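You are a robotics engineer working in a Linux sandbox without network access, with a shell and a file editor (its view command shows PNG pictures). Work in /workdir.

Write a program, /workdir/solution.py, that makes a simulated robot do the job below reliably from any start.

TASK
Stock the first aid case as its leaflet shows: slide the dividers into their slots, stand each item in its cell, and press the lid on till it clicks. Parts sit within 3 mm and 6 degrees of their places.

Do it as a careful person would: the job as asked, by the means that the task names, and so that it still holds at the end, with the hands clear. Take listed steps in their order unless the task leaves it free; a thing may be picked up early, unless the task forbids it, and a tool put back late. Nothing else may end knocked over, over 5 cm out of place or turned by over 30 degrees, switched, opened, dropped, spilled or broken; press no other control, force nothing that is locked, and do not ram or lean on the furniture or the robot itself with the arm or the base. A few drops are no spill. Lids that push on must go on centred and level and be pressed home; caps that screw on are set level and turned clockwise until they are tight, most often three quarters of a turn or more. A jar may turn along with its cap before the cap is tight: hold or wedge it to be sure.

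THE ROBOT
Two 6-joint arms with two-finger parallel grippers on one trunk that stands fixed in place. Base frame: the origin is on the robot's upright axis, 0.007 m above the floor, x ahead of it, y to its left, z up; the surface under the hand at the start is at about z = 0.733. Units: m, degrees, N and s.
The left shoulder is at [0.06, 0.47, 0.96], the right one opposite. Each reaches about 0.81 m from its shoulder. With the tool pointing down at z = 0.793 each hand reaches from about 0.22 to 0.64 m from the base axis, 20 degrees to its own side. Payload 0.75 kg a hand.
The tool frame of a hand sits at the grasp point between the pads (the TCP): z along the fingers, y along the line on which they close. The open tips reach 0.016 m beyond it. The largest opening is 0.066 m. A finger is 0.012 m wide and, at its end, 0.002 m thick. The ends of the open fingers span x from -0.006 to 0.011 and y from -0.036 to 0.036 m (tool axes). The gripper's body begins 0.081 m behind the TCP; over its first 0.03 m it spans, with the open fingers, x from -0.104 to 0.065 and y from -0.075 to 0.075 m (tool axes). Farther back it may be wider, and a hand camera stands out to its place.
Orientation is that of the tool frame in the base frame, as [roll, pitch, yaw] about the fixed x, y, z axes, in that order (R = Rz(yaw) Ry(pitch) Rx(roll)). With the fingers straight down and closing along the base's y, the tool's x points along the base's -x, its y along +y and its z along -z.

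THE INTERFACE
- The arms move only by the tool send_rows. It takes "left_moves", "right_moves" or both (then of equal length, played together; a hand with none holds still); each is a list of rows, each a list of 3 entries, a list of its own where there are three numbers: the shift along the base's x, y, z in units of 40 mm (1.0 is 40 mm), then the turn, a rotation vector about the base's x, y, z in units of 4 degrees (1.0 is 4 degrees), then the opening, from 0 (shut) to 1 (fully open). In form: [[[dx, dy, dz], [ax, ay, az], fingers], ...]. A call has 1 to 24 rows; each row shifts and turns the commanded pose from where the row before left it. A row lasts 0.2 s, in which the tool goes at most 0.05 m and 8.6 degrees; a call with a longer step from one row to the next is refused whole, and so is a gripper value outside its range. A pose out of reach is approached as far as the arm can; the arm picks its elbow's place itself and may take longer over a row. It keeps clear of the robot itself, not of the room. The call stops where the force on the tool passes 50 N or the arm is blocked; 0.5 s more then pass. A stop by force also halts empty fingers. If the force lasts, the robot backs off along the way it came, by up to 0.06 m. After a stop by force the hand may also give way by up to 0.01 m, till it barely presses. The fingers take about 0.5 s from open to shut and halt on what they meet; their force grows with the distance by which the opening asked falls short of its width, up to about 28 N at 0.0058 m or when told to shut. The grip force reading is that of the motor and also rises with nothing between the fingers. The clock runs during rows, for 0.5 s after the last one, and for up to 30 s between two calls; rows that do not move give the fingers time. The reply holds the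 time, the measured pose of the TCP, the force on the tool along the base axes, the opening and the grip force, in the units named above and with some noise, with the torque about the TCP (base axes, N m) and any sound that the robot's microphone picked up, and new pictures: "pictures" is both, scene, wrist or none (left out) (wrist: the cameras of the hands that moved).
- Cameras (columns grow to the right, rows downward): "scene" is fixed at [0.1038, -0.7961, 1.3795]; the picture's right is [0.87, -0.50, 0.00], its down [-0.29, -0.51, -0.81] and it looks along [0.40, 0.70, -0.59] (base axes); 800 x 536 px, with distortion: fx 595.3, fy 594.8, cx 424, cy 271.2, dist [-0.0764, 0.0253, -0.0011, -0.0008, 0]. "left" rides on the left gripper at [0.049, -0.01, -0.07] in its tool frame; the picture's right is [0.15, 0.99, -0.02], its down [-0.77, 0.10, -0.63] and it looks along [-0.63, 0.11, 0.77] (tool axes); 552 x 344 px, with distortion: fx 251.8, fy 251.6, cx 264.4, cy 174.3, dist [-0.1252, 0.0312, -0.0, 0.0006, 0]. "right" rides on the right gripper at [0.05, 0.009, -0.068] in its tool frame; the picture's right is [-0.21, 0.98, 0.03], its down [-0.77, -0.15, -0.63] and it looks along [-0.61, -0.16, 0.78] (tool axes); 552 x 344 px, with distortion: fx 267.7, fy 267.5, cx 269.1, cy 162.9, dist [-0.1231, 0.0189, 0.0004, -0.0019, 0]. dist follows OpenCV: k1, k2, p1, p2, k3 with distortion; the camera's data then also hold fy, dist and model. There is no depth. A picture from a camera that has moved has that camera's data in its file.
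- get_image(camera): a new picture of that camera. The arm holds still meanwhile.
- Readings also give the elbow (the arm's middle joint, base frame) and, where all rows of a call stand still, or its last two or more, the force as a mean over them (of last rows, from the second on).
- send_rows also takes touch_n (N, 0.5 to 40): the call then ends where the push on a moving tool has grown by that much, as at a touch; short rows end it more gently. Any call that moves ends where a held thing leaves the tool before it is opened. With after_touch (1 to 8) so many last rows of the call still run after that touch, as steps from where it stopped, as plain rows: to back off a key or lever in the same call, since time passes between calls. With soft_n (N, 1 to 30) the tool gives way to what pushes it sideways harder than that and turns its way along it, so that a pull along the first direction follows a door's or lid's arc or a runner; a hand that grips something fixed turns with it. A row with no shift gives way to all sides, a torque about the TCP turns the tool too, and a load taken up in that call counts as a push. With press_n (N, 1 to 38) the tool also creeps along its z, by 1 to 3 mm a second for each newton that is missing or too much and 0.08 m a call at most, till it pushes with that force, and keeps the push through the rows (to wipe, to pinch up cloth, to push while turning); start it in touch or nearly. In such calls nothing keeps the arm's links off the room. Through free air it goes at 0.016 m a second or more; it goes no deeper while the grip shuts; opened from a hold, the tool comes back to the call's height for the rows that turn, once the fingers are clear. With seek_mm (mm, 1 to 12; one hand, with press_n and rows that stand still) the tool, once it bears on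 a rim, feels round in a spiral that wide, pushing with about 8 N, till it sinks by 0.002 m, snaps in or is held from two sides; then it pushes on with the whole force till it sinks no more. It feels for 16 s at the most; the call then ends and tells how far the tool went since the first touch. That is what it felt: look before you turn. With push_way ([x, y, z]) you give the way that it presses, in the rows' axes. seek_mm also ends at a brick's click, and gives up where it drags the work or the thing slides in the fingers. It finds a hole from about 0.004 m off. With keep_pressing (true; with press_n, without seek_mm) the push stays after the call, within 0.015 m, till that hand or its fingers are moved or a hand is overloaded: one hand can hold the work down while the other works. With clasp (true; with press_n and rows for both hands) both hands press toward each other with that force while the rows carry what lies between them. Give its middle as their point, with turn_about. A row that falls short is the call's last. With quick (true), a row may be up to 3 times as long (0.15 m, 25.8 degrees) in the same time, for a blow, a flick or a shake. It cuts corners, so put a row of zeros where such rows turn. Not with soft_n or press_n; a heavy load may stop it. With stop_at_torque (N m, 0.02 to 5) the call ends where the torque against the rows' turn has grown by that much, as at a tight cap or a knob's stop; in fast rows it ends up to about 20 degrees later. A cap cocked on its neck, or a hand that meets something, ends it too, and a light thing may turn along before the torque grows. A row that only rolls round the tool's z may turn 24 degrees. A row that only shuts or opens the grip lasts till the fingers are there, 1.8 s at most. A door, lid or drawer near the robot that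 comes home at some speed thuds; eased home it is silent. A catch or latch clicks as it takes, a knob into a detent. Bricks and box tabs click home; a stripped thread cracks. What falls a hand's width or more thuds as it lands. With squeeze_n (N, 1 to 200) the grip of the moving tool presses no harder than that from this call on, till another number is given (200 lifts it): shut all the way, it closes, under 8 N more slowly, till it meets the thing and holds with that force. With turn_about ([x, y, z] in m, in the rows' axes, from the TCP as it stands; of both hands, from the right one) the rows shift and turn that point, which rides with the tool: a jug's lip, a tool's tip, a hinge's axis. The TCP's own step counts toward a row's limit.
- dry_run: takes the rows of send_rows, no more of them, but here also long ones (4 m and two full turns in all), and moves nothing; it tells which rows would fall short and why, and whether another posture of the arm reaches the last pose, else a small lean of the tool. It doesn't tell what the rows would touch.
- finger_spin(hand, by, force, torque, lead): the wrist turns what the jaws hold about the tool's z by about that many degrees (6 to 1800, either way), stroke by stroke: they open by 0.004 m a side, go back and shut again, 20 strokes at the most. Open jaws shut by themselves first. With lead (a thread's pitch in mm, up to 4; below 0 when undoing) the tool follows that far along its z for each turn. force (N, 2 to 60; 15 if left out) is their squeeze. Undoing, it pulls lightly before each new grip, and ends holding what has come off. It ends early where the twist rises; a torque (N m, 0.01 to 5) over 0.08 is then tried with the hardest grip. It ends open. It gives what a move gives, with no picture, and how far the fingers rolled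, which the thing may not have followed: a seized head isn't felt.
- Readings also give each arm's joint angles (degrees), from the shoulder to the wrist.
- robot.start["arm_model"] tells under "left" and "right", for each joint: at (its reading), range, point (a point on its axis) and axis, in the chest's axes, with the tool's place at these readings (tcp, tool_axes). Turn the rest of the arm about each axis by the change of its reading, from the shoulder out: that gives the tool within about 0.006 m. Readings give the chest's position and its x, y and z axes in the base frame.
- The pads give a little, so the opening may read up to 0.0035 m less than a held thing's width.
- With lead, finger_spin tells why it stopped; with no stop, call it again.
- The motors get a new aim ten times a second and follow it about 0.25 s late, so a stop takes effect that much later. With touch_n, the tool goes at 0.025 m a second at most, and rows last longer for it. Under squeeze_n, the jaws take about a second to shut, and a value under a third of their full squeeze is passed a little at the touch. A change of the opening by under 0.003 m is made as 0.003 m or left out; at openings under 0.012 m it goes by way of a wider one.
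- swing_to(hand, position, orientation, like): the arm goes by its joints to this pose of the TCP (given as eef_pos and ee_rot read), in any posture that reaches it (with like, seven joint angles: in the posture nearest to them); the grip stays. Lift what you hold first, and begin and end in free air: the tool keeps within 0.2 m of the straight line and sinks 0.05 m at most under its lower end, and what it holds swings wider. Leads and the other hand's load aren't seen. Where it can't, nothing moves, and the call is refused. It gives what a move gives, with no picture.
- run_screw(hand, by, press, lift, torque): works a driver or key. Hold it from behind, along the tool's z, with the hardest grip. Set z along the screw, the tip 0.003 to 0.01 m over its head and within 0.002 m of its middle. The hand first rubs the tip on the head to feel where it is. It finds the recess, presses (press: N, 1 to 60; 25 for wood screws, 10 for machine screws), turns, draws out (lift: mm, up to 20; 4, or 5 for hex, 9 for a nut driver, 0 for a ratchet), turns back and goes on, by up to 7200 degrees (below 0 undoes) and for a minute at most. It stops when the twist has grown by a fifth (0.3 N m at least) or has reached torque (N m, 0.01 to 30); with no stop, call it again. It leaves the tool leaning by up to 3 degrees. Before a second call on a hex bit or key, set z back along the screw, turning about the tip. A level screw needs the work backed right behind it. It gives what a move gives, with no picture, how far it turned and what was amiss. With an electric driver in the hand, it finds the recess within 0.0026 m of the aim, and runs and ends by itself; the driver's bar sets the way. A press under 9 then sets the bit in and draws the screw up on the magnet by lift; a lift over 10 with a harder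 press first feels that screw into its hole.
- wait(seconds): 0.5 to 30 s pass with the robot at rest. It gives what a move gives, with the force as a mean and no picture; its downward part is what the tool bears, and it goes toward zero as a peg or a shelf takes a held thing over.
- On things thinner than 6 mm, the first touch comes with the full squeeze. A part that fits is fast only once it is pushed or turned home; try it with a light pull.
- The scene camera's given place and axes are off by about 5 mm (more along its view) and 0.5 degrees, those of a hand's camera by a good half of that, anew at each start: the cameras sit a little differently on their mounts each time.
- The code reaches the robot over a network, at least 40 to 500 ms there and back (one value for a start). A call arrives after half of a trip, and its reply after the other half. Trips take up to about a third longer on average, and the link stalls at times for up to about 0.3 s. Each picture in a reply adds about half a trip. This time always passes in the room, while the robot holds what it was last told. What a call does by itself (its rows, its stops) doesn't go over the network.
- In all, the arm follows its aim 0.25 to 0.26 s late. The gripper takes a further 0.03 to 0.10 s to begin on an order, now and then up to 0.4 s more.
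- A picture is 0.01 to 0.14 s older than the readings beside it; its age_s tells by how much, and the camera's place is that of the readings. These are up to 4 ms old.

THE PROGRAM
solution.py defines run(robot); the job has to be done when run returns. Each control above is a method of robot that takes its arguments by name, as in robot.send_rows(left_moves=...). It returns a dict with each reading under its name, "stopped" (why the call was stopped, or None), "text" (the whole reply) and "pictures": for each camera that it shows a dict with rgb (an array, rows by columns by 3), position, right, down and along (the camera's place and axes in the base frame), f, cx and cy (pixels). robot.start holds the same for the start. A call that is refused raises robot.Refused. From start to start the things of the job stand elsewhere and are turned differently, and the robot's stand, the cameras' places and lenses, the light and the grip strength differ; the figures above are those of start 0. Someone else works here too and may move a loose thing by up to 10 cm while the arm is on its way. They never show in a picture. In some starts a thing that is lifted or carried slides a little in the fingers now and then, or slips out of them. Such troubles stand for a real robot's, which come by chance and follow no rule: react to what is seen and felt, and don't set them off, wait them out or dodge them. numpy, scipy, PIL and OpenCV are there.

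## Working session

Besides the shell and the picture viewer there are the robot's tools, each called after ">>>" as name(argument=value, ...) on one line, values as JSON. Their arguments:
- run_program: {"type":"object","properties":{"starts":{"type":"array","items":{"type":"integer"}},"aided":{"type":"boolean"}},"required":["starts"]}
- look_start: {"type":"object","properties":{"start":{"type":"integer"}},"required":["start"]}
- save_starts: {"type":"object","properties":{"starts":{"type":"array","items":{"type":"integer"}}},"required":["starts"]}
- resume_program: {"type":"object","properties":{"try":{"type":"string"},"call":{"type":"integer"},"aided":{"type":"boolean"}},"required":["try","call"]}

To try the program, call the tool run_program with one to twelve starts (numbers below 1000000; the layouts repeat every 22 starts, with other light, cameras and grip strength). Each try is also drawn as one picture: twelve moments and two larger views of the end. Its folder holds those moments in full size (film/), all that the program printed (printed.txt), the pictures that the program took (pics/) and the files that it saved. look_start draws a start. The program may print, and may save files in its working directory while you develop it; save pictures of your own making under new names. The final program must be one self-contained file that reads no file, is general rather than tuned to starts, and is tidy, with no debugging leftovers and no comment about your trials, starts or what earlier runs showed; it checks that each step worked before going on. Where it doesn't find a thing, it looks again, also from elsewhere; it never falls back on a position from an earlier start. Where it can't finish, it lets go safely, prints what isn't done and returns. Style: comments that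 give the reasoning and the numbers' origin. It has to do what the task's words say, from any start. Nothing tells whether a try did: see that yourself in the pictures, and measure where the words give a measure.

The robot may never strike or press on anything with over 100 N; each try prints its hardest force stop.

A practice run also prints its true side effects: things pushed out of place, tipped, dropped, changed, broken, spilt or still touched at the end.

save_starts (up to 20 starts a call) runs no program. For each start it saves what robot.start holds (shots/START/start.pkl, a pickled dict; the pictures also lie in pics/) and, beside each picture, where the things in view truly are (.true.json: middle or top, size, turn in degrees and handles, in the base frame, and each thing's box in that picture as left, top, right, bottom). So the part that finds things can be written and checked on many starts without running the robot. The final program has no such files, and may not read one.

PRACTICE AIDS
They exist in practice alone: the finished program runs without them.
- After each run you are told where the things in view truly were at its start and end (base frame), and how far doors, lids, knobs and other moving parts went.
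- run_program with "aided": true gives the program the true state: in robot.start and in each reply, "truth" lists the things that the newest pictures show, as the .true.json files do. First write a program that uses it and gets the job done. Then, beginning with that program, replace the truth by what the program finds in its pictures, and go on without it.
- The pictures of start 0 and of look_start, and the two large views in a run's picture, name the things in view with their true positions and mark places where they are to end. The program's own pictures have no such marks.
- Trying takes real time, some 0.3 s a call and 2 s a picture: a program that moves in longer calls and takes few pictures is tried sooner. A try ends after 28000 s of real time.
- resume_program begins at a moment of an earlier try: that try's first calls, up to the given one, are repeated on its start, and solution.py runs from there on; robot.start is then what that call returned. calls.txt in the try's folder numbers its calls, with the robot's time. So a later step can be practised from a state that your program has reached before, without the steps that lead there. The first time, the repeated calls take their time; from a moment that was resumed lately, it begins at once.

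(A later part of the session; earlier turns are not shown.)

```bash
cd /workdir && cat src/10_geom.py src/15_models.py
```

```text
import collections
import contextlib
import copy
import functools
import itertools

import cv2
import numpy as np
from scipy import linalg, ndimage, optimize
from scipy.sparse import csgraph
from scipy.spatial import ConvexHull
from scipy.spatial.transform import Rotation

MM = 0.001
DEG = np.pi / 180
UP = np.array([0.0, 0.0, 1.0])
OPEN = 66 * MM


class Stuck(Exception):
    """The job can't be finished."""


class Mishap(Stuck):
    """A step went wrong, but may be tried again."""


# ----------------------------------------------------------------------------
# Poses (4 x 4 matrices) and solids
# ----------------------------------------------------------------------------

def pose(place=(0, 0, 0), turn=(0, 0, 0)):
    """The pose with this origin and this rotation (a rotation vector or a matrix)."""
    out = np.eye(4)
    turn = np.asarray(turn, float)
    out[:3, :3] = turn if turn.ndim == 2 else cv2.Rodrigues(turn)[0]
    out[:3, 3] = place
    return out


def upright(x, y, z, yaw=0.0):
    return pose((x, y, z), (0, 0, yaw))


def inverse(frame):
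    return pose(-frame[:3, :3].T @ frame[:3, 3], frame[:3, :3].T)


def carry(frame, points):
    """Points given in a frame, in the coordinates that the frame is given in."""
    return np.asarray(points, float) @ frame[:3, :3].T + frame[:3, 3]


def yaw_of(frame):
    return np.arctan2(frame[1, 0] - frame[0, 1], frame[0, 0] + frame[1, 1])


def tilt_of(frame):
    return np.arccos(np.clip(frame[2, 2], -1, 1))


def wrap(angle, period=2 * np.pi):
    return (angle + period / 2) % period - period / 2


def nudged(frame, step):
    """The frame shifted by step[:3] and turned about its own origin by step[3:]."""
    return pose(frame[:3, 3] + step[:3], pose(turn=step[3:])[:3, :3] @ frame[:3, :3])


def step_to(origin, goal):
    """The step for which nudged(origin, step) is the goal."""
    turn = Rotation.from_matrix(goal[:3, :3] @ origin[:3, :3].T).as_rotvec()
    return np.r_[goal[:3, 3] - origin[:3, 3], turn]


def raised(frame, by):
    return pose((0, 0, by)) @ frame


def unit(vectors):
    return vectors / np.maximum(np.linalg.norm(vectors, axis=-1, keepdims=True), 1e-12)


def spread(shift, turn):
    return np.repeat([shift, turn], 3)


class Estimate:
    """Unknown numbers and how well they are known (a Kalman filter)."""

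    def __init__(self, mean, deviations):
        self.mean, self.covariance = np.array(mean, float), np.diag(np.square(deviations))

    def loosen(self, part, deviations):
        self.covariance[part, part] += np.diag(np.square(deviations))

    def surprise(self, terms, miss, noise):
        """By how many standard deviations a measurement misses what was expected."""
        return np.sqrt(miss @ np.linalg.solve(terms @ self.covariance @ terms.T + noise, miss))

    def update(self, terms, miss, noise):
        gain = np.linalg.solve(terms @ self.covariance @ terms.T + noise, terms @ self.covariance).T
        self.mean += gain @ miss
        kept = np.eye(len(self.mean)) - gain @ terms
        self.covariance = kept @ self.covariance @ kept.T + gain @ noise @ gain.T


class Solid:
    """A convex piece of one colour: the hull of the corners (given in mm)."""

    def __init__(self, colour, corners):
        self.colour = colour
        self.corners = np.asarray(corners, float) * MM
        self.middle = (self.corners.min(0) + self.corners.max(0)) / 2
        self.radius = np.linalg.norm(self.corners - self.middle, axis=1).max()
        hull = ConvexHull(self.corners)
        self.planes = np.unique(hull.equations.round(7), axis=0)
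        ends, faces = [], []
        for i, (triangle, neighbours) in enumerate(zip(hull.simplices, hull.neighbors)):
            for k, j in enumerate(neighbours):
                if i < j and hull.equations[i, :3] @ hull.equations[j, :3] < 0.9999:
                    ends.append(self.corners[np.delete(triangle, k)])
                    faces.append(hull.equations[[i, j]])
        self.edge_ends, self.edge_faces = np.array(ends), np.array(faces)

    def depth(self, eye, rays):
        """How far each unit ray goes till it meets the solid (inf where it misses)."""
        out = np.full(len(rays), np.inf)
        to_middle = self.middle - eye
        near = np.flatnonzero(to_middle @ to_middle - (rays @ to_middle) ** 2 < self.radius ** 2)
        if len(near):
            slope = rays[near] @ self.planes[:, :3].T + 1e-12
            reach = -(self.planes[:, :3] @ eye + self.planes[:, 3]) / slope
            enter = np.where(slope < 0, reach, 0).max(1)
            leave = np.where(slope > 0, reach, np.inf).min(1)
            out[near] = np.where(enter < leave, enter, np.inf)
        return out

    def distance(self, points):
        """A lower bound of each point's distance from the solid; below zero inside it."""
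        return (points @ self.planes[:, :3].T + self.planes[:, 3]).max(1)


@functools.lru_cache(maxsize=None)
def skin_of(solids, spacing):
    """Points on the solids' surfaces, about so far apart."""
    points = [solid.corners for solid in solids]
    for solid in solids:
        for triangle in solid.corners[ConvexHull(solid.corners).simplices]:
            steps = int(3 * np.ptp(triangle, axis=0).max() / spacing) + 1
            a, b = np.triu_indices(steps + 1)
            points.append(np.c_[a, b - a, steps - b] @ triangle / steps)
    points = np.concatenate(points)
    return points[np.unique(np.round(points / spacing), axis=0, return_index=True)[1]]


def block(colour, xs, ys, zs):
    return Solid(colour, list(itertools.product(xs, ys, zs)))


def drum(colour, *rings):
    """A round solid about z through the rings (diameter, height)."""
    angles = np.arange(32) * np.pi / 16
    return Solid(colour, [(d / 2 * np.cos(a), d / 2 * np.sin(a), z) for d, z in rings for a in angles])


def span(size):
    return -size / 2, size / 2


class Thing:
    """Solids that move as one, and where they are believed to be."""

    def __init__(self, name, solids, frame=None):
        self.name, self.solids, self.frame = name, tuple(solids), frame
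        self.corners = np.concatenate([solid.corners for solid in solids])
        self.edge_ends = np.concatenate([solid.edge_ends for solid in solids])
        self.edge_faces = np.concatenate([solid.edge_faces for solid in solids])
        self.size = np.ptp(self.corners, axis=0)
        self.colour = solids[0].colour
        self.sign = self        # the shape by which it is spotted from above

    def at(self, frame):
        twin = copy.copy(self)
        twin.frame = frame
        return twin

    @property
    def place(self):
        return self.frame[:3, 3]

    @property
    def middle(self):
        return carry(self.frame, self.corners.min(0) + self.size / 2)

    @property
    def inner_points(self):
        """Points spread through the parts that have the thing's main colour."""
        points = self.corners.min(0) + self.size * np.random.default_rng(0).random((1500, 3))
        inside = [solid.distance(points) < 0 for solid in self.solids if solid.colour == self.colour]
        return carry(self.frame, points[np.any(inside, 0)])

    def outline(self, eye):
        """The ends of the edges that can show from the eye: silhouettes and creases."""
        normals = self.edge_faces[..., :3]
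        facing = normals @ carry(inverse(self.frame), eye) + self.edge_faces[..., 3] > 0
        sharp = np.sum(normals[:, 0] * normals[:, 1], 1) < 0.6
        return carry(self.frame, self.edge_ends[(facing[:, 0] != facing[:, 1]) | (facing[:, 0] & sharp)])

    def distance(self, points):
        local = carry(inverse(self.frame), points)
        return np.min([solid.distance(local) for solid in self.solids], axis=0)


def cast(things, eye, rays):
    """How far each ray goes till it meets one of the things, and the colour there ('' for none)."""
    depths, colours = np.full(len(rays), np.inf), np.full(len(rays), '', 'U8')
    for thing in things:
        local_eye, local_rays = carry(inverse(thing.frame), eye), rays @ thing.frame[:3, :3]
        for solid in thing.solids:
            depth = solid.depth(local_eye, local_rays)
            nearer = depth < depths
            depths[nearer], colours[nearer] = depth[nearer], solid.colour
    return depths, colours


# ----------------------------------------------------------------------------
# The hand and the kit. Sizes are in mm, as measured on them with the hands' cameras.
# Each part's origin is in the middle of its foot.
# ----------------------------------------------------------------------------

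DOWN = np.diag([-1.0, 1.0, -1.0])       # fingers down, the hand's camera toward the robot
TIP = np.array([3.5, 0, 16]) * MM       # the middle of the fingers' ends, in the tool's frame
# The gripper's rail, motor and spare bracket, each with some 4 mm added for safety.
HAND = (block('hidden', span(76), span(158), (-115, -77)), block('hidden', span(68), span(76), (-230, -115)),
        block('hidden', (-108, -34), span(52), (-144, -86)))
CAMERA = (block('hidden', span(28), span(26), (-24, 2)),)      # in its own frame
DECK = Thing('deck', [block('hidden', (0, 180), span(1400), (0, 835))], np.eye(4))      # that the arms stand on


def hand_pose(place, heading, lean=0.0, sideways=0.0):
    """The tool pointing down, its tip swung by `lean` toward `heading`; it closes across that."""
    turn = pose(turn=(0, 0, heading)) @ pose(turn=(sideways, 0, 0)) @ pose(turn=(0, -lean, 0))
    return pose(place, turn[:3, :3] @ DOWN)


def lean_of(tools):
    return np.arctan2(-tools[..., 2, 0], -tools[..., 2, 2])


@functools.lru_cache(maxsize=None)
def make_fingers(gap):
    """In the tool's frame. The fingers are wedges, and only their tips close on each other."""
    wedge = [(x, y, 16) for x in (-1.3, 8.4) for y in (0, 2.2)]
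    wedge += [(x, y, -40) for x in (-21.1, 19.9) for y in (5.4, 25.8)]
    root = [(x, y, -40) for x in (-21.1, 21) for y in (5.4, 26)]
    root += [(x, y, z) for x in (-27, 29) for y in (6, 29) for z in (-47, -81)]
    return Thing('fingers', [Solid(colour, [(x, side * (gap / 2 + y), z) for x, y, z in corners])
                             for side in (-1, 1) for colour, corners in (('finger', wedge), ('hidden', root))])


PLAY = 11 * MM      # by which the fingers are wider apart than what they go round


class Part(Thing):
    """A thing to be handled, with all poses of the tool (`grips`, in its frame) that can hold it.

    A hold is the place that the fingers' ends pass by `depth`, the hand's heading (degrees), the
    width there, and how much less it is liked than the best. The hand may lean in each, also
    `sideways`. `turns` are the rotations that leave the part looking the same, and `falls` the
    axes about which it can topple. It is held with `squeeze` newtons at most, and weighs about `weight`.
    """

    def __init__(self, name, solids, holds, sideways=(0,), depth=0, turns=2, falls='', squeeze=200, weight=0.3):
        super().__init__(name, solids)
        self.kind = self.squeezed = self
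        self.squeeze, self.weight = squeeze, weight
        self.give = 0.0         # by how much it is narrower in the fingers
        self.turns = np.array([upright(0, 0, 0, 2 * np.pi * k / turns) for k in range(turns)])
        self.rests = [np.eye(4)]
        for axis in falls:
            turn = pose(turn=np.eye(3)['xy'.index(axis)] * 90 * DEG)
            corners = carry(turn, self.corners)
            self.rests.append(pose(-corners.min(0) - np.ptp(corners, axis=0) * [0.5, 0.5, 0]) @ turn)
        ways = np.array([(*place, *rest, lean, side) for place, *rest in holds
                         for lean in range(-140, 141, 5) for side in sideways])
        self.grips = np.array([hand_pose(way[:3] * MM, *way[[3, 6, 7]] * DEG) for way in ways])
        self.grips = self.grips @ pose(depth * MM * UP - TIP)
        self.widths, self.drawbacks = ways[:, 4] * MM, ways[:, 5]
        # Fingers that lean sideways need more room on their way down.
        self.openings = self.widths + PLAY + 3 * depth * MM * np.abs(ways[:, 7] * DEG)
        self.plain = (ways[:, 5] == 0) & np.isin(ways[:, 6], (0, 15, 25, 35, 40, 45, 50)) & (ways[:, 7] % 10 == 0)

    @property
    def soft(self):
        return self.kind.give > 0


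PITCH, UNITS = 25, 10           # each row of the case is ten units long, with slots between them
ROW = 35.1                      # from the spine's middle to a row's
FLOOR, RIM = 6, 36              # heights in the case
FAR, NEAR = 1, -1               # the rows; the near one lies along the wall with the label


def make_case():
    """x runs to the right and y away from the label; grey ribs with chamfers form the slots."""
    length, width = 249.6, 128.2    # inside
    solids = [block('white', span(length), span(width), (2.6, FLOOR))]
    holds = [((side * 128.3, y, 21), 90, 7, 1.5) for side in (-1, 1) for y in (-45, -25, 25)]       # end walls
    for k in range(UNITS):
        left, right = (k - UNITS / 2) * PITCH + np.array([1.85, PITCH - 1.85])
        profile = [(x, z) for x in (left, right) for z in (FLOOR, RIM - 3)]
        profile += [(left + 1.6, RIM), (right - 1.6, RIM)]
        for ys in (span(20), (width / 2 - 4.4, width / 2), (-width / 2, 4.4 - width / 2)):
            solids.append(Solid('rib', [(x, y, z) for y in ys for x, z in profile]))
        if k:
            solids.append(block('white', (left - 5.3, left + 1.6), span(12.2), (FLOOR, RIM)))
        holds.append((((left + right) / 2, 0, 18), 0, 20, abs(k - 4.5) / 4))                    # spine
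    for side in (-1, 1):
        for out, zs in ((np.array([0, 2.5]), (2.6, RIM)), (np.array([2.5, 7]), (26.6, 27.2))):  # wall, flange
            solids.append(block('white', span(length + 2 * out[1]), side * (width / 2 + out), zs))
            solids.append(block('white', side * (length / 2 + out), span(width + 2 * out[0]), zs))
    return Part('case', solids, holds)


def carton(name, colour, length, height):
    """Held above the case's rim and its own middle, gently enough for card; a thin one also by its faces."""
    holds = [((0, 0, 37), 0, 43.6, 0), ((0, 0, height - 12), 0, 43.6, 0.4)]
    holds += [((0, 0, 49), 90, length, 0.6)] * (length < 20)
    solids = [block(shade, span(length), span(43.6), np.multiply(zs, height))
              for shade, zs in ((colour, (0.3, 1)), ('label', (0.1, 0.3)), (colour, (0, 0.1)))]
    return Part(name, solids, holds, (-15, -7, 0, 7, 15), falls='xy', squeeze=5)


def round_item(name, colour, width, band, top, *cap, squeeze=7):
    """The label has a white `band` between these heights; `top` gives the body's upper rings."""
    solids = [drum(colour, (width, band[1]), *top), drum('label', (width, band[0]), (width, band[1])),
              drum(colour, (width - 8 * bool(cap), 0), (width - 3 * bool(cap), band[0])), *cap]
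    holds = [((0, 0, 37), 0, width, 0), ((0, 0, 43), 0, width, 0.4)]
    return Part(name, solids, holds, turns=24, falls='y', squeeze=squeeze)


def make_bandage():
    """The roll is so soft that even the lightest grip leaves it dented, with an oval top to go by."""
    roll = round_item('elastic bandage', 'beige', 41.6, (20.3, 34.8), [(41.6, 55)], squeeze=1.1)
    ends = drum('beige', (28, 42), (28, 54)).corners / MM
    top = np.r_[ends - (6.3, 0, 0), ends + (6.3, 0, 0)]
    foot = np.r_[top[top[:, 2] < 43], drum('beige', (41.6, 0), (41.6, 10)).corners / MM]
    roll.give, roll.squeezed = 19 * MM, copy.copy(roll)
    Thing.__init__(roll.squeezed, roll.name, [Solid('beige', top), Solid('hidden', foot)])
    roll.squeezed.turns = DIVIDER.turns
    return roll


def make_tray(xs, ys):
    return Thing('tray', [block('white', xs, ys, (6, 8))])


CASE = make_case()
DIVIDER = Part('divider', [block('orange', span(2.9), span(57), (0, 28.6)),
                           block('orange', span(2.9), span(25.4), (28.6, 43.7))],
               [((0, 0, 30), 90, 2.9, 0), ((0, 0, 36), 90, 2.9, 0.4), ((0, 0, 37), 0, 25.4, 4)],
               falls='y', weight=0.05)
ITEMS = [
    carton('exam glove box', 'purple', 65.6, 62),
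    carton('gauze pad box', 'green', 65.6, 58),
    carton('bandage strip box', 'red', 16.7, 66),
    carton('alcohol wipe box', 'yellow', 16.7, 60),
    round_item('burn gel jar', 'pink', 42.3, (6, 14), [(42.3, 40), (41, 42)], drum('pink', (41.8, 42), (41.8, 55.7))),
    round_item('cotton ball jar', 'grey', 42.3, (6, 14), [(42.3, 41), (41, 43)], drum('grey', (41.8, 43), (41.8, 55.7))),
    make_bandage(),
    round_item('cold spray can', 'teal', 40, (6.5, 16.8), [(40, 49), (37, 53)], drum('teal', (38, 53), (38, 72.2))),
    round_item('eye wash bottle', 'blue', 39.6, (5.5, 15.6), [(39.6, 45.6), (33.6, 50.2)],
               drum('blue', (25.6, 50.2), (25.6, 67.9))),
    round_item('iodine bottle', 'brown', 38.6, (6.1, 16.3), [(38.6, 46.8), (34, 52.6)],
               drum('black', (23.7, 52.6), (23.7, 69.9))),
]
LID = Part('lid', [block('green', span(99), span(15), (75.5, 85))]
           + [block('green', (side * 38.7, side * 49.5), span(15), (58.3, 75.5)) for side in (-1, 1)]
           + [block('clear', span(262.4), span(140), (0, 58.3))],
           [((0, 0, 80), 0, 15, 0)], range(-30, 31, 10), depth=12, weight=2.5)
LID.sign = Thing('lid', LID.solids[:3])
LID_SEAT = pose((0, 0, 27 * MM))     # on the case's flange
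TRAY_FLOOR = 4 * MM
TRAYS = {'left': make_tray(span(284), span(254)), 'right': make_tray(span(290), span(318))}     # roughly

SHEET = pose(turn=(60 * DEG, 0, 0))     # the leaflet leans back; y runs up the sheet
PANEL = SHEET @ pose((134.5 * MM, 64.3 * MM, 0))     # its drawing of the stocked case from above
PANEL_SCALE = 0.464
LEAFLET = Thing('leaflet', [Solid(colour, carry(SHEET, list(itertools.product(*sides)))) for colour, *sides in (
    ('white', span(421.4), (0, 301), (-1, 0)), ('rib', (73.3, 195.8), (31.4, 97.2), (0, 0.1)))])
LEAFLET.sign = Thing('leaflet', [block('white', span(421), (0, 24), (0, 6))])
# Till they have been seen, things may stand anywhere round the case, and the leaflet behind it.
UNSEEN = Thing('unseen', [block('hidden', span(1400), span(700), (0, 95)),
                          Solid('hidden', [(x, y, z) for x in span(560) for y, z in ((100, 0), (250, 270), (400, 0))])])
# The items' colours in print, over the mean red, green and blue of the whole drawing.
INKS = {'purple': (1.14, 0.99, 1.31), 'green': (0.92, 1.20, 0.96), 'red': (1.26, 0.76, 0.69),
        'yellow': (1.33, 1.25, 0.70), 'pink': (1.36, 1.05, 1.21), 'grey': (0.99, 1.00, 1.04),
        'beige': (0.94, 0.88, 0.78), 'teal': (0.61, 1.09, 1.14), 'blue': (0.62, 0.82, 1.14),
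        'brown': (0.77, 0.70, 0.67)}
```

```bash
cd /workdir && cat src/45_plan.py; cat sm.py; cat tail_dev.py
```

```text
# ----------------------------------------------------------------------------
# Planning: what the hand would touch, how to hold a part, and where to put the case
# ----------------------------------------------------------------------------

class Terrain:
    """The heights of all that stands on the table. The hand comes from above, so that is enough."""

    CORNER, CELLS = np.array([0.0, -0.85]), (640, 1130)
    MARGINS = GRID * np.array([1, 2, 4, 8, 16])

    def __init__(self, ground, things):
        heights = np.full(self.CELLS, ground, np.float32)
        for window, tops in map(self.patch, things):
            heights[window] = np.maximum(heights[window], tops)
        self.bare, self.levels = heights <= np.float32(ground), []
        for growth in np.diff(self.MARGINS, prepend=0):
            disc = cv2.getStructuringElement(cv2.MORPH_ELLIPSE, (2 * round(growth / GRID) + 1,) * 2)
            heights = cv2.dilate(heights, disc) + np.float32(growth)
            self.levels.append(heights.ravel())

    @classmethod
    def cells(cls, points):
        return np.clip(((points[..., :2] - cls.CORNER) / GRID + 0.5).astype(int), 0, np.subtract(cls.CELLS, 1))

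    @classmethod
    @functools.lru_cache(maxsize=64)
    def patch(cls, thing):
        cells = cls.cells(carry(thing.frame, thing.corners))
        window = tuple(map(slice, cells.min(0), cells.max(0) + 1))
        places = np.moveaxis(np.mgrid[window], 0, -1) * GRID + cls.CORNER - thing.place[:2]
        rays = unit(np.dstack([places, np.full(places.shape[:2], -1000)]).reshape(-1, 3))
        eye = thing.place + 1000 * UP
        return window, (eye[2] - cast([thing], eye, rays)[0]).reshape(places.shape[:2])

    def distances(self):
        return (ndimage.distance_transform_edt(self.bare) - ndimage.distance_transform_edt(~self.bare)) * GRID

    def room(self, frames, points):
        """For each frame, how far these points of it are from all things, as seen from above."""
        cells = self.cells(points @ frames[:, :2, :3].swapaxes(1, 2) + frames[:, None, :2, 3])
        return self.distances[cells[..., 0], cells[..., 1]].min(1)

    def clearance(self, frames, points):
        """For each frame, the widest of the margins by which all these points of it stay clear."""
        frames = np.reshape(frames, (-1, 4, 4)).astype(np.float32)
        moved = (points.astype(np.float32) @ frames[:, :3, :3].swapaxes(1, 2) + frames[:, None, :3, 3]).reshape(-1, 3)
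        cells, near = self.cells(moved) @ [self.CELLS[1], 1], np.arange(len(moved))
        out = np.full(len(frames), self.MARGINS[-1])
        for heights, less in zip(self.levels[::-1], [*self.MARGINS[-2::-1], 0]):
            near = near[moved[near, 2] < heights[cells[near]]]
            out[near // len(points)] = less
        return out


def strain(arm, weight, tools):
    """How hard it is on the shoulder to hold this weight in each pose of the tool."""
    return weight * (np.maximum(arm.chain.lever(tools) - EASY_LEVER, 0) / 0.07) ** 2


def effort(arm, part, tools):
    """How awkward it is to hold the part in each pose of the tool; infinite out of reach.

    Upright holds are the surest, and what has been tried in vain is shunned.
    """
    lean, sideways = lean_of(tools), np.arcsin(np.clip(tools[..., 2, 1], -1, 1))
    out = np.full(lean.shape, np.inf)
    fair = (np.abs(lean) < 53 * DEG) & (np.abs(sideways) < 35 * DEG)
    if fair.any():
        tools = tools[fair]
        slack, roll = arm.chain.slack(tools), arm.chain.angles(tools)[:, 5]
        costs = np.exp(-np.abs(slack) / (6 * DEG)) + 0.3 * (roll / np.pi) ** 2 + strain(arm, part.weight, tools)
        for tried in arm.tried:
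            costs += 1.5 * np.exp(-np.sum(((tools - tried) / [0.4, 0.4, 0.4, 0.05]) ** 2, (1, 2)))
        out[fair] = np.where(slack > 0, costs, np.inf)
    return out + (lean / (40 * DEG)) ** 2 + (sideways / (20 * DEG)) ** 2


def grip_costs(arm, part, frame, terrain):
    """For each turn of the part at this pose and each grip, how awkward or cramped that is for the hand."""
    flat = np.ptp(carry(frame, part.corners)[:, 2]) < 10 * MM       # the fingers may then touch the ground
    tools = (raised(frame, 10 * MM * flat) @ part.turns)[:, None] @ part.grips
    costs = effort(arm, part, tools) + part.drawbacks / 2
    for opening in np.unique(part.openings):
        chosen = np.isfinite(costs) & (part.openings == opening)
        shut = part.widths[part.openings == opening].min() - part.kind.give
        with np.errstate(divide='ignore'):
            costs[chosen] += 2 * MM / terrain.clearance(tools[chosen], arm.skin(opening, shut))
    return costs


Move = collections.namedtuple('Move', 'cost arm thing origin grip width opening goal last')


def plan_move(arms, thing, goal, terrain, stops=()):
    """The first move on the thing's easiest way to the goal. It may be set down at stops to change the grip."""
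    frames = [thing.frame, goal, *stops]
    costs = np.array([[grip_costs(arm, thing, frame, terrain) for arm in arms] for frame in frames])
    least = costs.min(2)
    totals, nexts = csgraph.dijkstra(np.array([(row + least).min((1, 2)) for row in least]) + 3,
                                     indices=1, return_predecessors=True)
    after = max(nexts[0], 1)
    arm, grip = np.unravel_index((least[0] + least[after]).argmin(), least.shape[1:])
    origin, goal = (frames[end] @ thing.turns[costs[end, arm, :, grip].argmin()] for end in (0, after))
    return Move(totals[0], arms[arm], thing, origin, thing.grips[grip], thing.widths[grip],
                thing.openings[grip], goal, after == 1)


def free_places(table, trays, things, borders):
    """The roomiest level places, on the trays or between them."""
    rims, room = (Terrain(0, group).distances for group in (trays, things))
    places = np.moveaxis(np.indices(Terrain.CELLS), 0, -1) * GRID + Terrain.CORNER
    room = np.min([room, 1.5 * np.abs(rims), -1.5 * (places @ borders[:, :2].T + borders[:, 2]).max(2)], 0)
    room = np.minimum(room, 0.09) - 0.02 * places[..., 0]       # of equal ones, the nearest
    while room.max() > 0.04:
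        cell = np.unravel_index(room.argmax(), room.shape)
        yield np.r_[places[cell], table + TRAY_FLOOR * (rims[cell] < 0)]
        room[np.linalg.norm(places - places[cell], axis=2) < 0.12] = 0


def part_way(origin, goals, share):
    """Upright poses that lie by this share on the way from the origin to each goal."""
    yaws = yaw_of(origin) + share * wrap(np.arctan2(goals[..., 1, 0], goals[..., 0, 0]) - yaw_of(origin))
    out = origin + share * (goals - origin)
    out[..., :3, :3] = Rotation.from_rotvec(yaws[..., None] * UP).as_matrix()
    return out


FOOT = np.array([(x, y, 0) for x in np.linspace(-0.128, 0.128, 21) for y in np.linspace(-0.067, 0.067, 11)
                 if abs(x) > 0.127 or abs(y) > 0.066])      # points round the case's foot


def plan_station(case, tasks, terrain, borders):
    """Where to slide the case so that the tasks (arm, seated part) are easiest; None if it may stay.

    The shoulders are so far apart that the far slots are mostly out of the right arm's reach.
    """
    steps = np.arange(-0.24, 0.25, 0.012)
    frames = np.array([upright(*case.place, yaw_of(case.frame) + turn) for turn in np.arange(-30, 91, 6) * DEG])
    frames = frames[:, None].repeat(len(steps) ** 2, 1)
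    frames[..., :2, 3] += list(itertools.product(steps, steps))
    frames = frames.reshape(-1, 4, 4)

    def overhang(points):
        moved = points @ frames[:, :2, :3].swapaxes(1, 2) + frames[:, None, :2, 3]
        return (moved @ borders[:, :2].T + borders[:, 2]).max((1, 2))

    frames = frames[overhang(np.zeros((1, 3))) < -0.035]       # its weight stays well over the table
    frames = frames[terrain.room(frames, FOOT) > 8 * MM]
    for share in np.arange(0.2, 1, 0.2):                        # a slide can bend so far round a corner
        frames = frames[terrain.room(part_way(case.frame, frames, share), FOOT) > -25 * MM]
    costs = (12 * MM / terrain.room(frames, FOOT)) ** 2 + (np.maximum(overhang(FOOT), 0) / 0.05) ** 2
    costs += 2 * np.linalg.norm(frames[:, :3, 3] - case.place, axis=1)
    frames, costs = np.r_[[case.frame], frames], np.r_[-0.6, costs]     # a small gain isn't worth a move
    efforts = np.minimum([least_effort(frames, *task) for task in tasks], 20)
    costs += np.mean(efforts, 0) + np.max(efforts, 0)
    return frames[costs.argmin()] if costs.argmin() else None


def plan_slide(origin, goal, terrain):
    """Poses of the case, some 20 mm or 8 degrees apart, that lead to the goal along the middle of gaps."""
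    count = np.ceil(max(np.linalg.norm(step_to(origin, goal).reshape(2, 3), axis=1) / (0.02, 8 * DEG)))
    shifts = np.array([pose((x * MM, y * MM, 0)) for x in range(-14, 15, 2) for y in range(-14, 15, 2)])
    way = [origin]
    for left in np.arange(count, 1, -1):
        frames = shifts @ part_way(way[-1], goal, 1 / left)
        costs = np.exp(-terrain.room(frames, FOOT) / (6 * MM)) + np.sum((shifts[:, :3, 3] / 0.02) ** 2, 1)
        way.append(frames[costs.argmin()])
    return way[1:] + [goal]


def plan_haul(arms, case, way, terrain):
    """The move that takes the case along the whole way most easily."""
    costs = np.array([grip_costs(arm, case, case.frame, terrain)
                      + np.max([effort(arm, case, (frame @ case.turns)[:, None] @ case.grips) for frame in way], 0)
                      for arm in arms])
    arm, turn, grip = np.unravel_index(costs.argmin(), costs.shape)
    return Move(costs.min(), arms[arm], case, case.frame @ case.turns[turn], case.grips[grip], case.widths[grip],
                case.openings[grip], way[-1] @ case.turns[turn], True)


def least_effort(frames, arm, part):
    """For each of these poses of the case, the effort of the easiest grip on the seated part."""
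    tools = (part.frame @ part.turns[::len(part.turns) // 2, None] @ part.grips[part.plain]).reshape(-1, 4, 4)
    return effort(arm, part, frames[:, None] @ tools).min(1)
"""sm.py RUN [-v]: anomalies in tries' logs"""
import sys, re, glob, math, numpy as np
verbose = '-v' in sys.argv
for pat in (a for a in sys.argv[1:] if a != '-v'):
  for f in sorted(glob.glob(f'/workdir/runs/{pat}*/log.txt'), key=lambda f: int(f.split('start')[1].split('/')[0])):
    print('==', f.split('/')[-2]); what = prev = ''
    for l in open(f):
        w = l.split(); t = re.sub(r'\s+', ' ', l.strip()).replace('[ ', '[')
        if len(w) < 2: continue
        k = w[1]; odd = False
        if k == 'take':
            m = re.match(r'(\d+) take (.*) (left|right) .* cost (\S+) .*axis \[(.*)\]', t)
            what = '%s %s c%s L%.0f' % (m[2][:9], m[3][0], m[4], math.degrees(math.acos(min(1, -float(m[5].split()[2]) / 100))))
        elif k == 'fit' and w[2] in ('before', 'held'): odd = float(w[-3][1:]) < .5; t = ' '.join(w[:3] + w[-3:])
        elif k == 'in' and w[2] == 'hand':
            v = np.abs(np.array(t[t.index('[') + 1:t.index(']')].split(), float)); odd = v[:3].max() > 4 or v[3:].max() > 5; t = t[:t.index(']')]
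        elif k == 'shift': v = np.abs(np.array(t[t.index('[') + 1:t.index(']')].split(), float)); odd = v[:2].max() > 7
        elif k == 'corner': odd = float(w[2]) < 3
        elif k == 'half': odd = float(w[2]) < 9
        elif k == 'SEAT':
            v = np.abs(np.array(t[t.index('[') + 1:t.index(']')].split(), float)); odd = np.linalg.norm(v[:3]) > 2.3 and w[2] != prev; prev = w[2] if odd else prev
        elif k == 'surprise': odd = float(w[2]) > 6; t = ' '.join(w[:3])
        else: odd = k.isupper() and k != 'CHECKPOINT' or k == 'missing' and w[2] != '[]' or 'Error' in l
        if k == 'TEXT' and w[2] in ('taken', 'heard:') and w[-1] != 'thud' or k == 'fit' and w[2] == 'held' and 'elastic' in what and float(w[-3][1:]) > .38: odd = False
        if k == 'FINAL': what = ''
        if odd: print('  %s | %s' % (t[:150], what))


# ---- development only ----
import os, pickle, time, traceback
np.set_printoptions(precision=1, suppress=True, linewidth=220)
class Dev:
    calls = 0; shots = 0; log = None; truth = {}; t = 0; pics = 0; fits = []
def note(*a):
    Dev.log = Dev.log or open('log.txt', 'w')
    print('%3d' % Dev.calls, *a, file=Dev.log, flush=True)
def brief(F):
    return '(%.1f %.1f %.1f y%.1f t%.1f)' % (*F[:3, 3] / MM, yaw_of(F) / DEG, tilt_of(F) / DEG)
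def mmdeg(step):
    return step / spread(MM, DEG)
def overlay(view, things, others=()):
    im = cv2.resize(view.raw[..., ::-1].copy(), None, fx=1.5, fy=1.5, interpolation=cv2.INTER_CUBIC)
    for t in things:
        o = Outline(view, t, [x for x in [*things, *others] if x is not t])
        for u in (o.pixels if o.count else []): cv2.circle(im, tuple(np.round((u + .5) * 1.5 - .5).astype(int).tolist()), 1, (0, 255, 0) if t.colour in ('orange', 'red', 'pink') else (0, 0, 255), -1)
    return im
def show(tag, fit, save=True):
    note('   fit', tag, brief(fit.thing.frame), 's%.2f c%.2f n%d' % (fit.support, fit.colouring, fit.count))
    for v in fit.views:
        if not hasattr(v, 'png'): v.png = cv2.imencode('.png', v.raw)[1]
    Dev.fits.append(dict(call=Dev.calls, tag=tag, name=fit.thing.name, frame=fit.thing.frame, guess=fit.guess, support=fit.support, others=[(t.name, t.frame) for t in fit.others], truth=Dev.truth,
        views=[dict(png=v.png, side=v.arm.side, white=v.arm.white, mount=v.arm.mount, tool=v.tool, gap=v.gap, focal=v.focal, centre=v.centre, distortion=v.distortion) for v in fit.views]))
    if save:
        for v in fit.views[-2:]:
            Dev.shots += 1; cv2.imwrite('d%03d_%03d_%s.jpg' % (Dev.calls, Dev.shots, tag.split()[0]), overlay(v, [fit.thing], fit.others))
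def show_all(views, things):
    for v in views:
        Dev.shots += 1; cv2.imwrite('d%03d_%03d_all.jpg' % (Dev.calls, Dev.shots), overlay(v, things))
class Saver(pickle.Pickler):
    def persistent_id(self, o):
        if isinstance(o, Tap): return 'robot'
        if isinstance(o, type) and globals().get(o.__name__) is o: return o.__name__
        return SHARED.get(id(o))
SHARED = {id(getattr(p, k) if k else p): (i, k) for i, p in enumerate([CASE, DIVIDER, LID, *ITEMS, ITEMS[6].squeezed]) for k in ('', 'solids', 'grips', 'widths', 'drawbacks')}
SAME = lambda part: part
def checkpoint(job):
    Dev.job = job
    note('CHECKPOINT', len(job.empty_seats), 'cpu %.0f' % time.process_time())
    Saver(open('state%d.pkl' % Dev.calls, 'wb')).dump(job)
    if len(job.empty_seats) <= STOP_AT: raise Stuck('stop')
STOP_AT = int(open('/workdir/stop_at.txt').read())
def restore(job, robot):
    if robot.start['t'] < .5: return job
    import glob
    for folder, call in (l.split() for l in open('/workdir/resume.txt')):
        class Loader(pickle.Unpickler):
            def persistent_load(self, k):
                if k == 'robot': return robot
                if isinstance(k, str): return globals()[k]
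                p = [CASE, DIVIDER, LID, *ITEMS, ITEMS[6].squeezed][k[0]]
                return getattr(p, k[1]) if k[1] else p
        old = Loader(open(f'/workdir/runs/{folder}/state{call}.pkl', 'rb')).load()
        if all(np.linalg.norm(a.reading[:3, 3] - b.reading[:3, 3]) < .004 for a, b in zip(old.arms, job.arms)):
            Dev.calls = int(call); note('restored', folder, call); return old
    raise RuntimeError('no state')
def truth_report():
    T = Dev.truth; c = [t for t in T if t['name'] == 'first aid case']
    if not c: return
    F = upright(*c[0]['centre'][:2], c[0]['foot_top_z'][0], c[0]['yaw'] * DEG); s = ''
    for t in T:
        p = carry(inverse(F), t['centre']) / MM
        if t is not c[0] and abs(p[0]) < 135 and abs(p[1]) < 75: s += ' %s%s/%s' % (t['name'][:3], p.round().astype(int), t.get('tilt'))
    note('   truth', brief(F), s)
def compare(thing, seen):
    T = Dev.truth; c = [t for t in T if t['name'] == 'first aid case']
    mine = carry(inverse(seen), thing.middle) / MM; rel = inverse(seen) @ thing.frame
    if not c: return
    F = upright(*c[0]['centre'][:2], c[0]['foot_top_z'][0], c[0]['yaw'] * DEG)
    if abs(wrap(yaw_of(F) - yaw_of(seen))) > 2: F = F @ upright(0, 0, 0, np.pi)
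    t = min((t for t in T if t is not c[0]), key=lambda t: np.linalg.norm(carry(inverse(F), t['centre']) / MM - mine), default=None)
    if t: note('   truth', t['name'], carry(inverse(F), t['centre']) / MM, 'tilt', t.get('tilt'), 'yaw %.0f' % wrap(t.get('yaw', 0) - yaw_of(F) / DEG, 180), 'mine', mine, 'tilt %.1f yaw %.1f' % (tilt_of(rel) / DEG, wrap(yaw_of(rel) / DEG, 180)))
class Tap:
    def __init__(self, robot):
        self.robot, self.start, self.Refused, self.replies = robot, robot.start, robot.Refused, []
    def __getattr__(self, name):
        def call(**k):
            r = getattr(self.robot, name)(**k); Dev.calls += 1
            c = dict(r); c['pictures'] = {n: {**p, 'rgb': cv2.imencode('.png', np.asarray(p['rgb']))[1]} for n, p in (r.get('pictures') or {}).items()}
            self.replies.append((name, k, c))
            if r.get('stopped'): note('STOPPED', r['stopped'])
            extra = [l for l in r.get('text', '').split('\n') if not l.startswith(('t:', 'left', 'right', 'chest', 'truth', 'stops so far', 'stopped in'))]
            if extra: note('TEXT', ' / '.join(extra)[:300])
            if 'truth' in r and r['truth']: Dev.truth = r['truth']
            return r
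        return call
def final_errors(tap):
    """true offsets from the seats at the end; the case's yaw is refined by the dividers"""
    seats = Dev.job.seats; T = tap.get_image(camera='scene').get('truth')
    if not T or not seats: return
    c = [t for t in T if t['name'] == 'first aid case'][0]
    def errors(F):
        out = []
        for t in T:
            same = [s for s in seats if s.name in t['name'] and t is not c]
            if same: out.append((t['name'], min(((carry(inverse(F), t['centre']) - s.middle) / MM for s in same), key=np.linalg.norm), t))
        return out
    F = min((upright(*c['centre'][:2], c['foot_top_z'][0], (c['yaw'] + d + h) * DEG) for d in np.linspace(-.5, .5, 11) for h in (0, 180)), key=lambda F: sum(min(e @ e, 9) * (1 if 'divider' in n else .1) for n, e, _ in errors(F)))
    note('FINAL', ' '.join('%s%s' % (n[:3], (e[:2].round(1).tolist() if abs(e[2]) < 1.5 else e.round(1).tolist())) + ('y%.0f' % y if 'box' in n and abs(y := wrap(t.get('yaw', 0) - c['yaw'], 180)) > 2 else '') + ('t%s' % t['tilt'] if t.get('tilt') else '') for n, e, t in errors(F) if np.linalg.norm(e) > 1.8 or (t.get('tilt') or 0) > 3 or 'box' in n and abs(wrap(t.get('yaw', 0) - c['yaw'], 180)) > 2).replace(', ', ','))
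plain_run = run
def run(robot):
    tap = Tap(robot)
    try:
        plain_run(tap)
        if type(robot).__name__ != 'Replay': final_errors(tap)
    except Exception:
        note(traceback.format_exc()); print(traceback.format_exc()[-600:])
    if type(robot).__name__ != 'Replay':
        pickle.dump((robot.start, tap.replies), open('replies.pkl', 'wb')); pickle.dump(Dev.fits, open('fits.pkl', 'wb'))
    print('calls', Dev.calls, 'cpu %.0f' % time.process_time())
```

```bash
cd /workdir && for s in 90 100 91 92 93 111; do echo == $s; grep -A1 "SEAT elastic" runs/045_start$s/log.txt | grep -v '^--' | cut -c1-170 | sed 's/  */ /g'; done
```

```text
== 90
251 SEAT elastic bandage [-0.3 1.6 -0.5 -0.1 0.3 0.6] s0.71 c0.95
251 truth elastic bandage [ 99.6 -33.8 33. ] tilt None yaw -10 mine [ 99.7 -33.5 33. ] tilt 0.4 yaw -29.4
252 SEAT elastic bandage [-0.6 1.9 -0.3 0.1 1.1 -0.3] s0.74 c0.95
252 truth elastic bandage [ 99.6 -33.8 33. ] tilt None yaw -10 mine [ 99.4 -33.2 33.2] tilt 1.1 yaw -30.3
253 SEAT elastic bandage [-0.9 1.3 -0.8 -0.1 1.5 -1.1] s0.76 c0.95
253 truth elastic bandage [ 99.6 -33.8 33. ] tilt None yaw -10 mine [ 99.1 -33.8 32.7] tilt 1.5 yaw -31.1
445 SEAT elastic bandage [-1.2 2. -0.6 0. 0.4 -2.3] s0.75 c0.91
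445 truth elastic bandage [ 99.6 -33.8 33. ] tilt None yaw -10 mine [ 98.8 -33.1 32.9] tilt 0.4 yaw -32.3
446 SEAT elastic bandage [-1.6 1.5 -0.1 -0.2 0.7 -1.6] s0.75 c0.92
446 truth elastic bandage [ 99.6 -33.8 33. ] tilt None yaw -10 mine [ 98.4 -33.6 33.4] tilt 0.7 yaw -31.6
447 SEAT elastic bandage [-1.2 1.8 -0.5 0.4 0.6 -2.1] s0.78 c0.92
447 truth elastic bandage [ 99.6 -33.8 33. ] tilt None yaw -10 mine [ 98.8 -33.3 33. ] tilt 0.7 yaw -32.1
== 100
257 SEAT elastic bandage [-3.4 0.8 -1.1 0.3 0.4 2.7] s0.71 c0.93
257 truth elastic bandage [ 98. -33. 33.] tilt None yaw 0 mine [ 96.6 -34.3 32.4] tilt 0.5 yaw -27.3
258 SEAT elastic bandage [-2.2 0.9 -2.2 0.4 0.3 4.3] s0.78 c0.95
258 truth elastic bandage [ 98. -33. 33.] tilt None yaw 0 mine [ 97.8 -34.2 31.3] tilt 0.5 yaw -25.7
259 SEAT elastic bandage [-2. 0.9 -2.4 0.6 0.3 4.1] s0.77 c0.96
259 truth elastic bandage [ 98. -33. 33.] tilt None yaw 0 mine [ 98. -34.2 31.1] tilt 0.7 yaw -25.9
279 SEAT elastic bandage [-0.5 0.6 -1.5 1.2 1.3 2.3] s0.65 c0.92
279 truth elastic bandage [101. -35. 33.] tilt None yaw 0 mine [ 99.5 -34.5 32. ] tilt 1.7 yaw 2.3
442 SEAT elastic bandage [-0.3 0.7 -0.7 1.2 0.1 2.8] s0.79 c0.93
442 truth elastic bandage [101. -35. 33.] tilt None yaw 0 mine [ 99.7 -34.4 32.8] tilt 1.2 yaw 2.8
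== 91
295 SEAT elastic bandage [ 0.5 0.3 -0.4 -0. -0.7 -5.8] s0.76 c1.00
295 truth elastic bandage [100.9 -35.3 33. ] tilt None yaw -82 mine [100.5 -34.8 33.1] tilt 0.7 yaw 24.2
467 SEAT elastic bandage [ 0.6 0.8 -0.3 -0.1 -0.8 -6.4] s0.66 c1.00
467 truth elastic bandage [100.9 -35.3 33. ] tilt None yaw -82 mine [100.6 -34.3 33.2] tilt 0.8 yaw 23.6
== 92
266 SEAT elastic bandage [-1.1 0.5 -1. 0.8 1.3 6.5] s0.71 c0.99
266 truth elastic bandage [ 99.7 -33.9 33. ] tilt None yaw -49 mine [ 98.9 -34.6 32.5] tilt 1.5 yaw -23.5
461 SEAT elastic bandage [-1.8 0.4 -0.6 0.2 0.1 0.6] s0.69 c0.95
461 truth elastic bandage [ 99.7 -33.9 33. ] tilt None yaw -49 mine [ 98.2 -34.7 32.9] tilt 0.2 yaw -29.4
462 SEAT elastic bandage [-0.7 0.9 -1.1 -0.2 0. 8.9] s0.71 c0.98
462 truth elastic bandage [ 99.7 -33.9 33. ] tilt None yaw -49 mine [ 99.3 -34.2 32.4] tilt 0.2 yaw -21.1
== 93
265 SEAT elastic bandage [-1.2 -0.6 -0.5 0.1 1. -5.5] s0.86 c0.94
265 truth elastic bandage [ 99.1 -35.9 33. ] tilt None yaw 75 mine [ 98.8 -35.7 33. ] tilt 1.0 yaw 9.5
428 SEAT elastic bandage [-1.5 -0.8 -0.4 -0. 0.4 -4.5] s0.82 c0.98
428 truth elastic bandage [ 99.1 -35.9 33. ] tilt None yaw 75 mine [ 98.5 -35.9 33.1] tilt 0.4 yaw 10.5
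429 SEAT elastic bandage [-1.5 -0.9 -0.3 -0.2 0.1 -4.4] s0.82 c0.96
429 truth elastic bandage [ 99.1 -35.9 33. ] tilt None yaw 75 mine [ 98.5 -36. 33.2] tilt 0.2 yaw 10.6
== 111
305 SEAT elastic bandage [ 0. 0.4 -1. 0.2 1. -0.9] s0.76 c0.72
305 truth elastic bandage [100.9 -34.7 33. ] tilt None yaw -6 mine [100. -34.7 32.5] tilt 1.0 yaw -30.9
482 SEAT elastic bandage [-0.8 0.7 -0.2 -0.9 -1.3 -1.2] s0.69 c0.57
482 truth elastic bandage [100.9 -34.7 33. ] tilt None yaw -6 mine [ 99.2 -34.4 33.3] tilt 1.5 yaw -31.2
```

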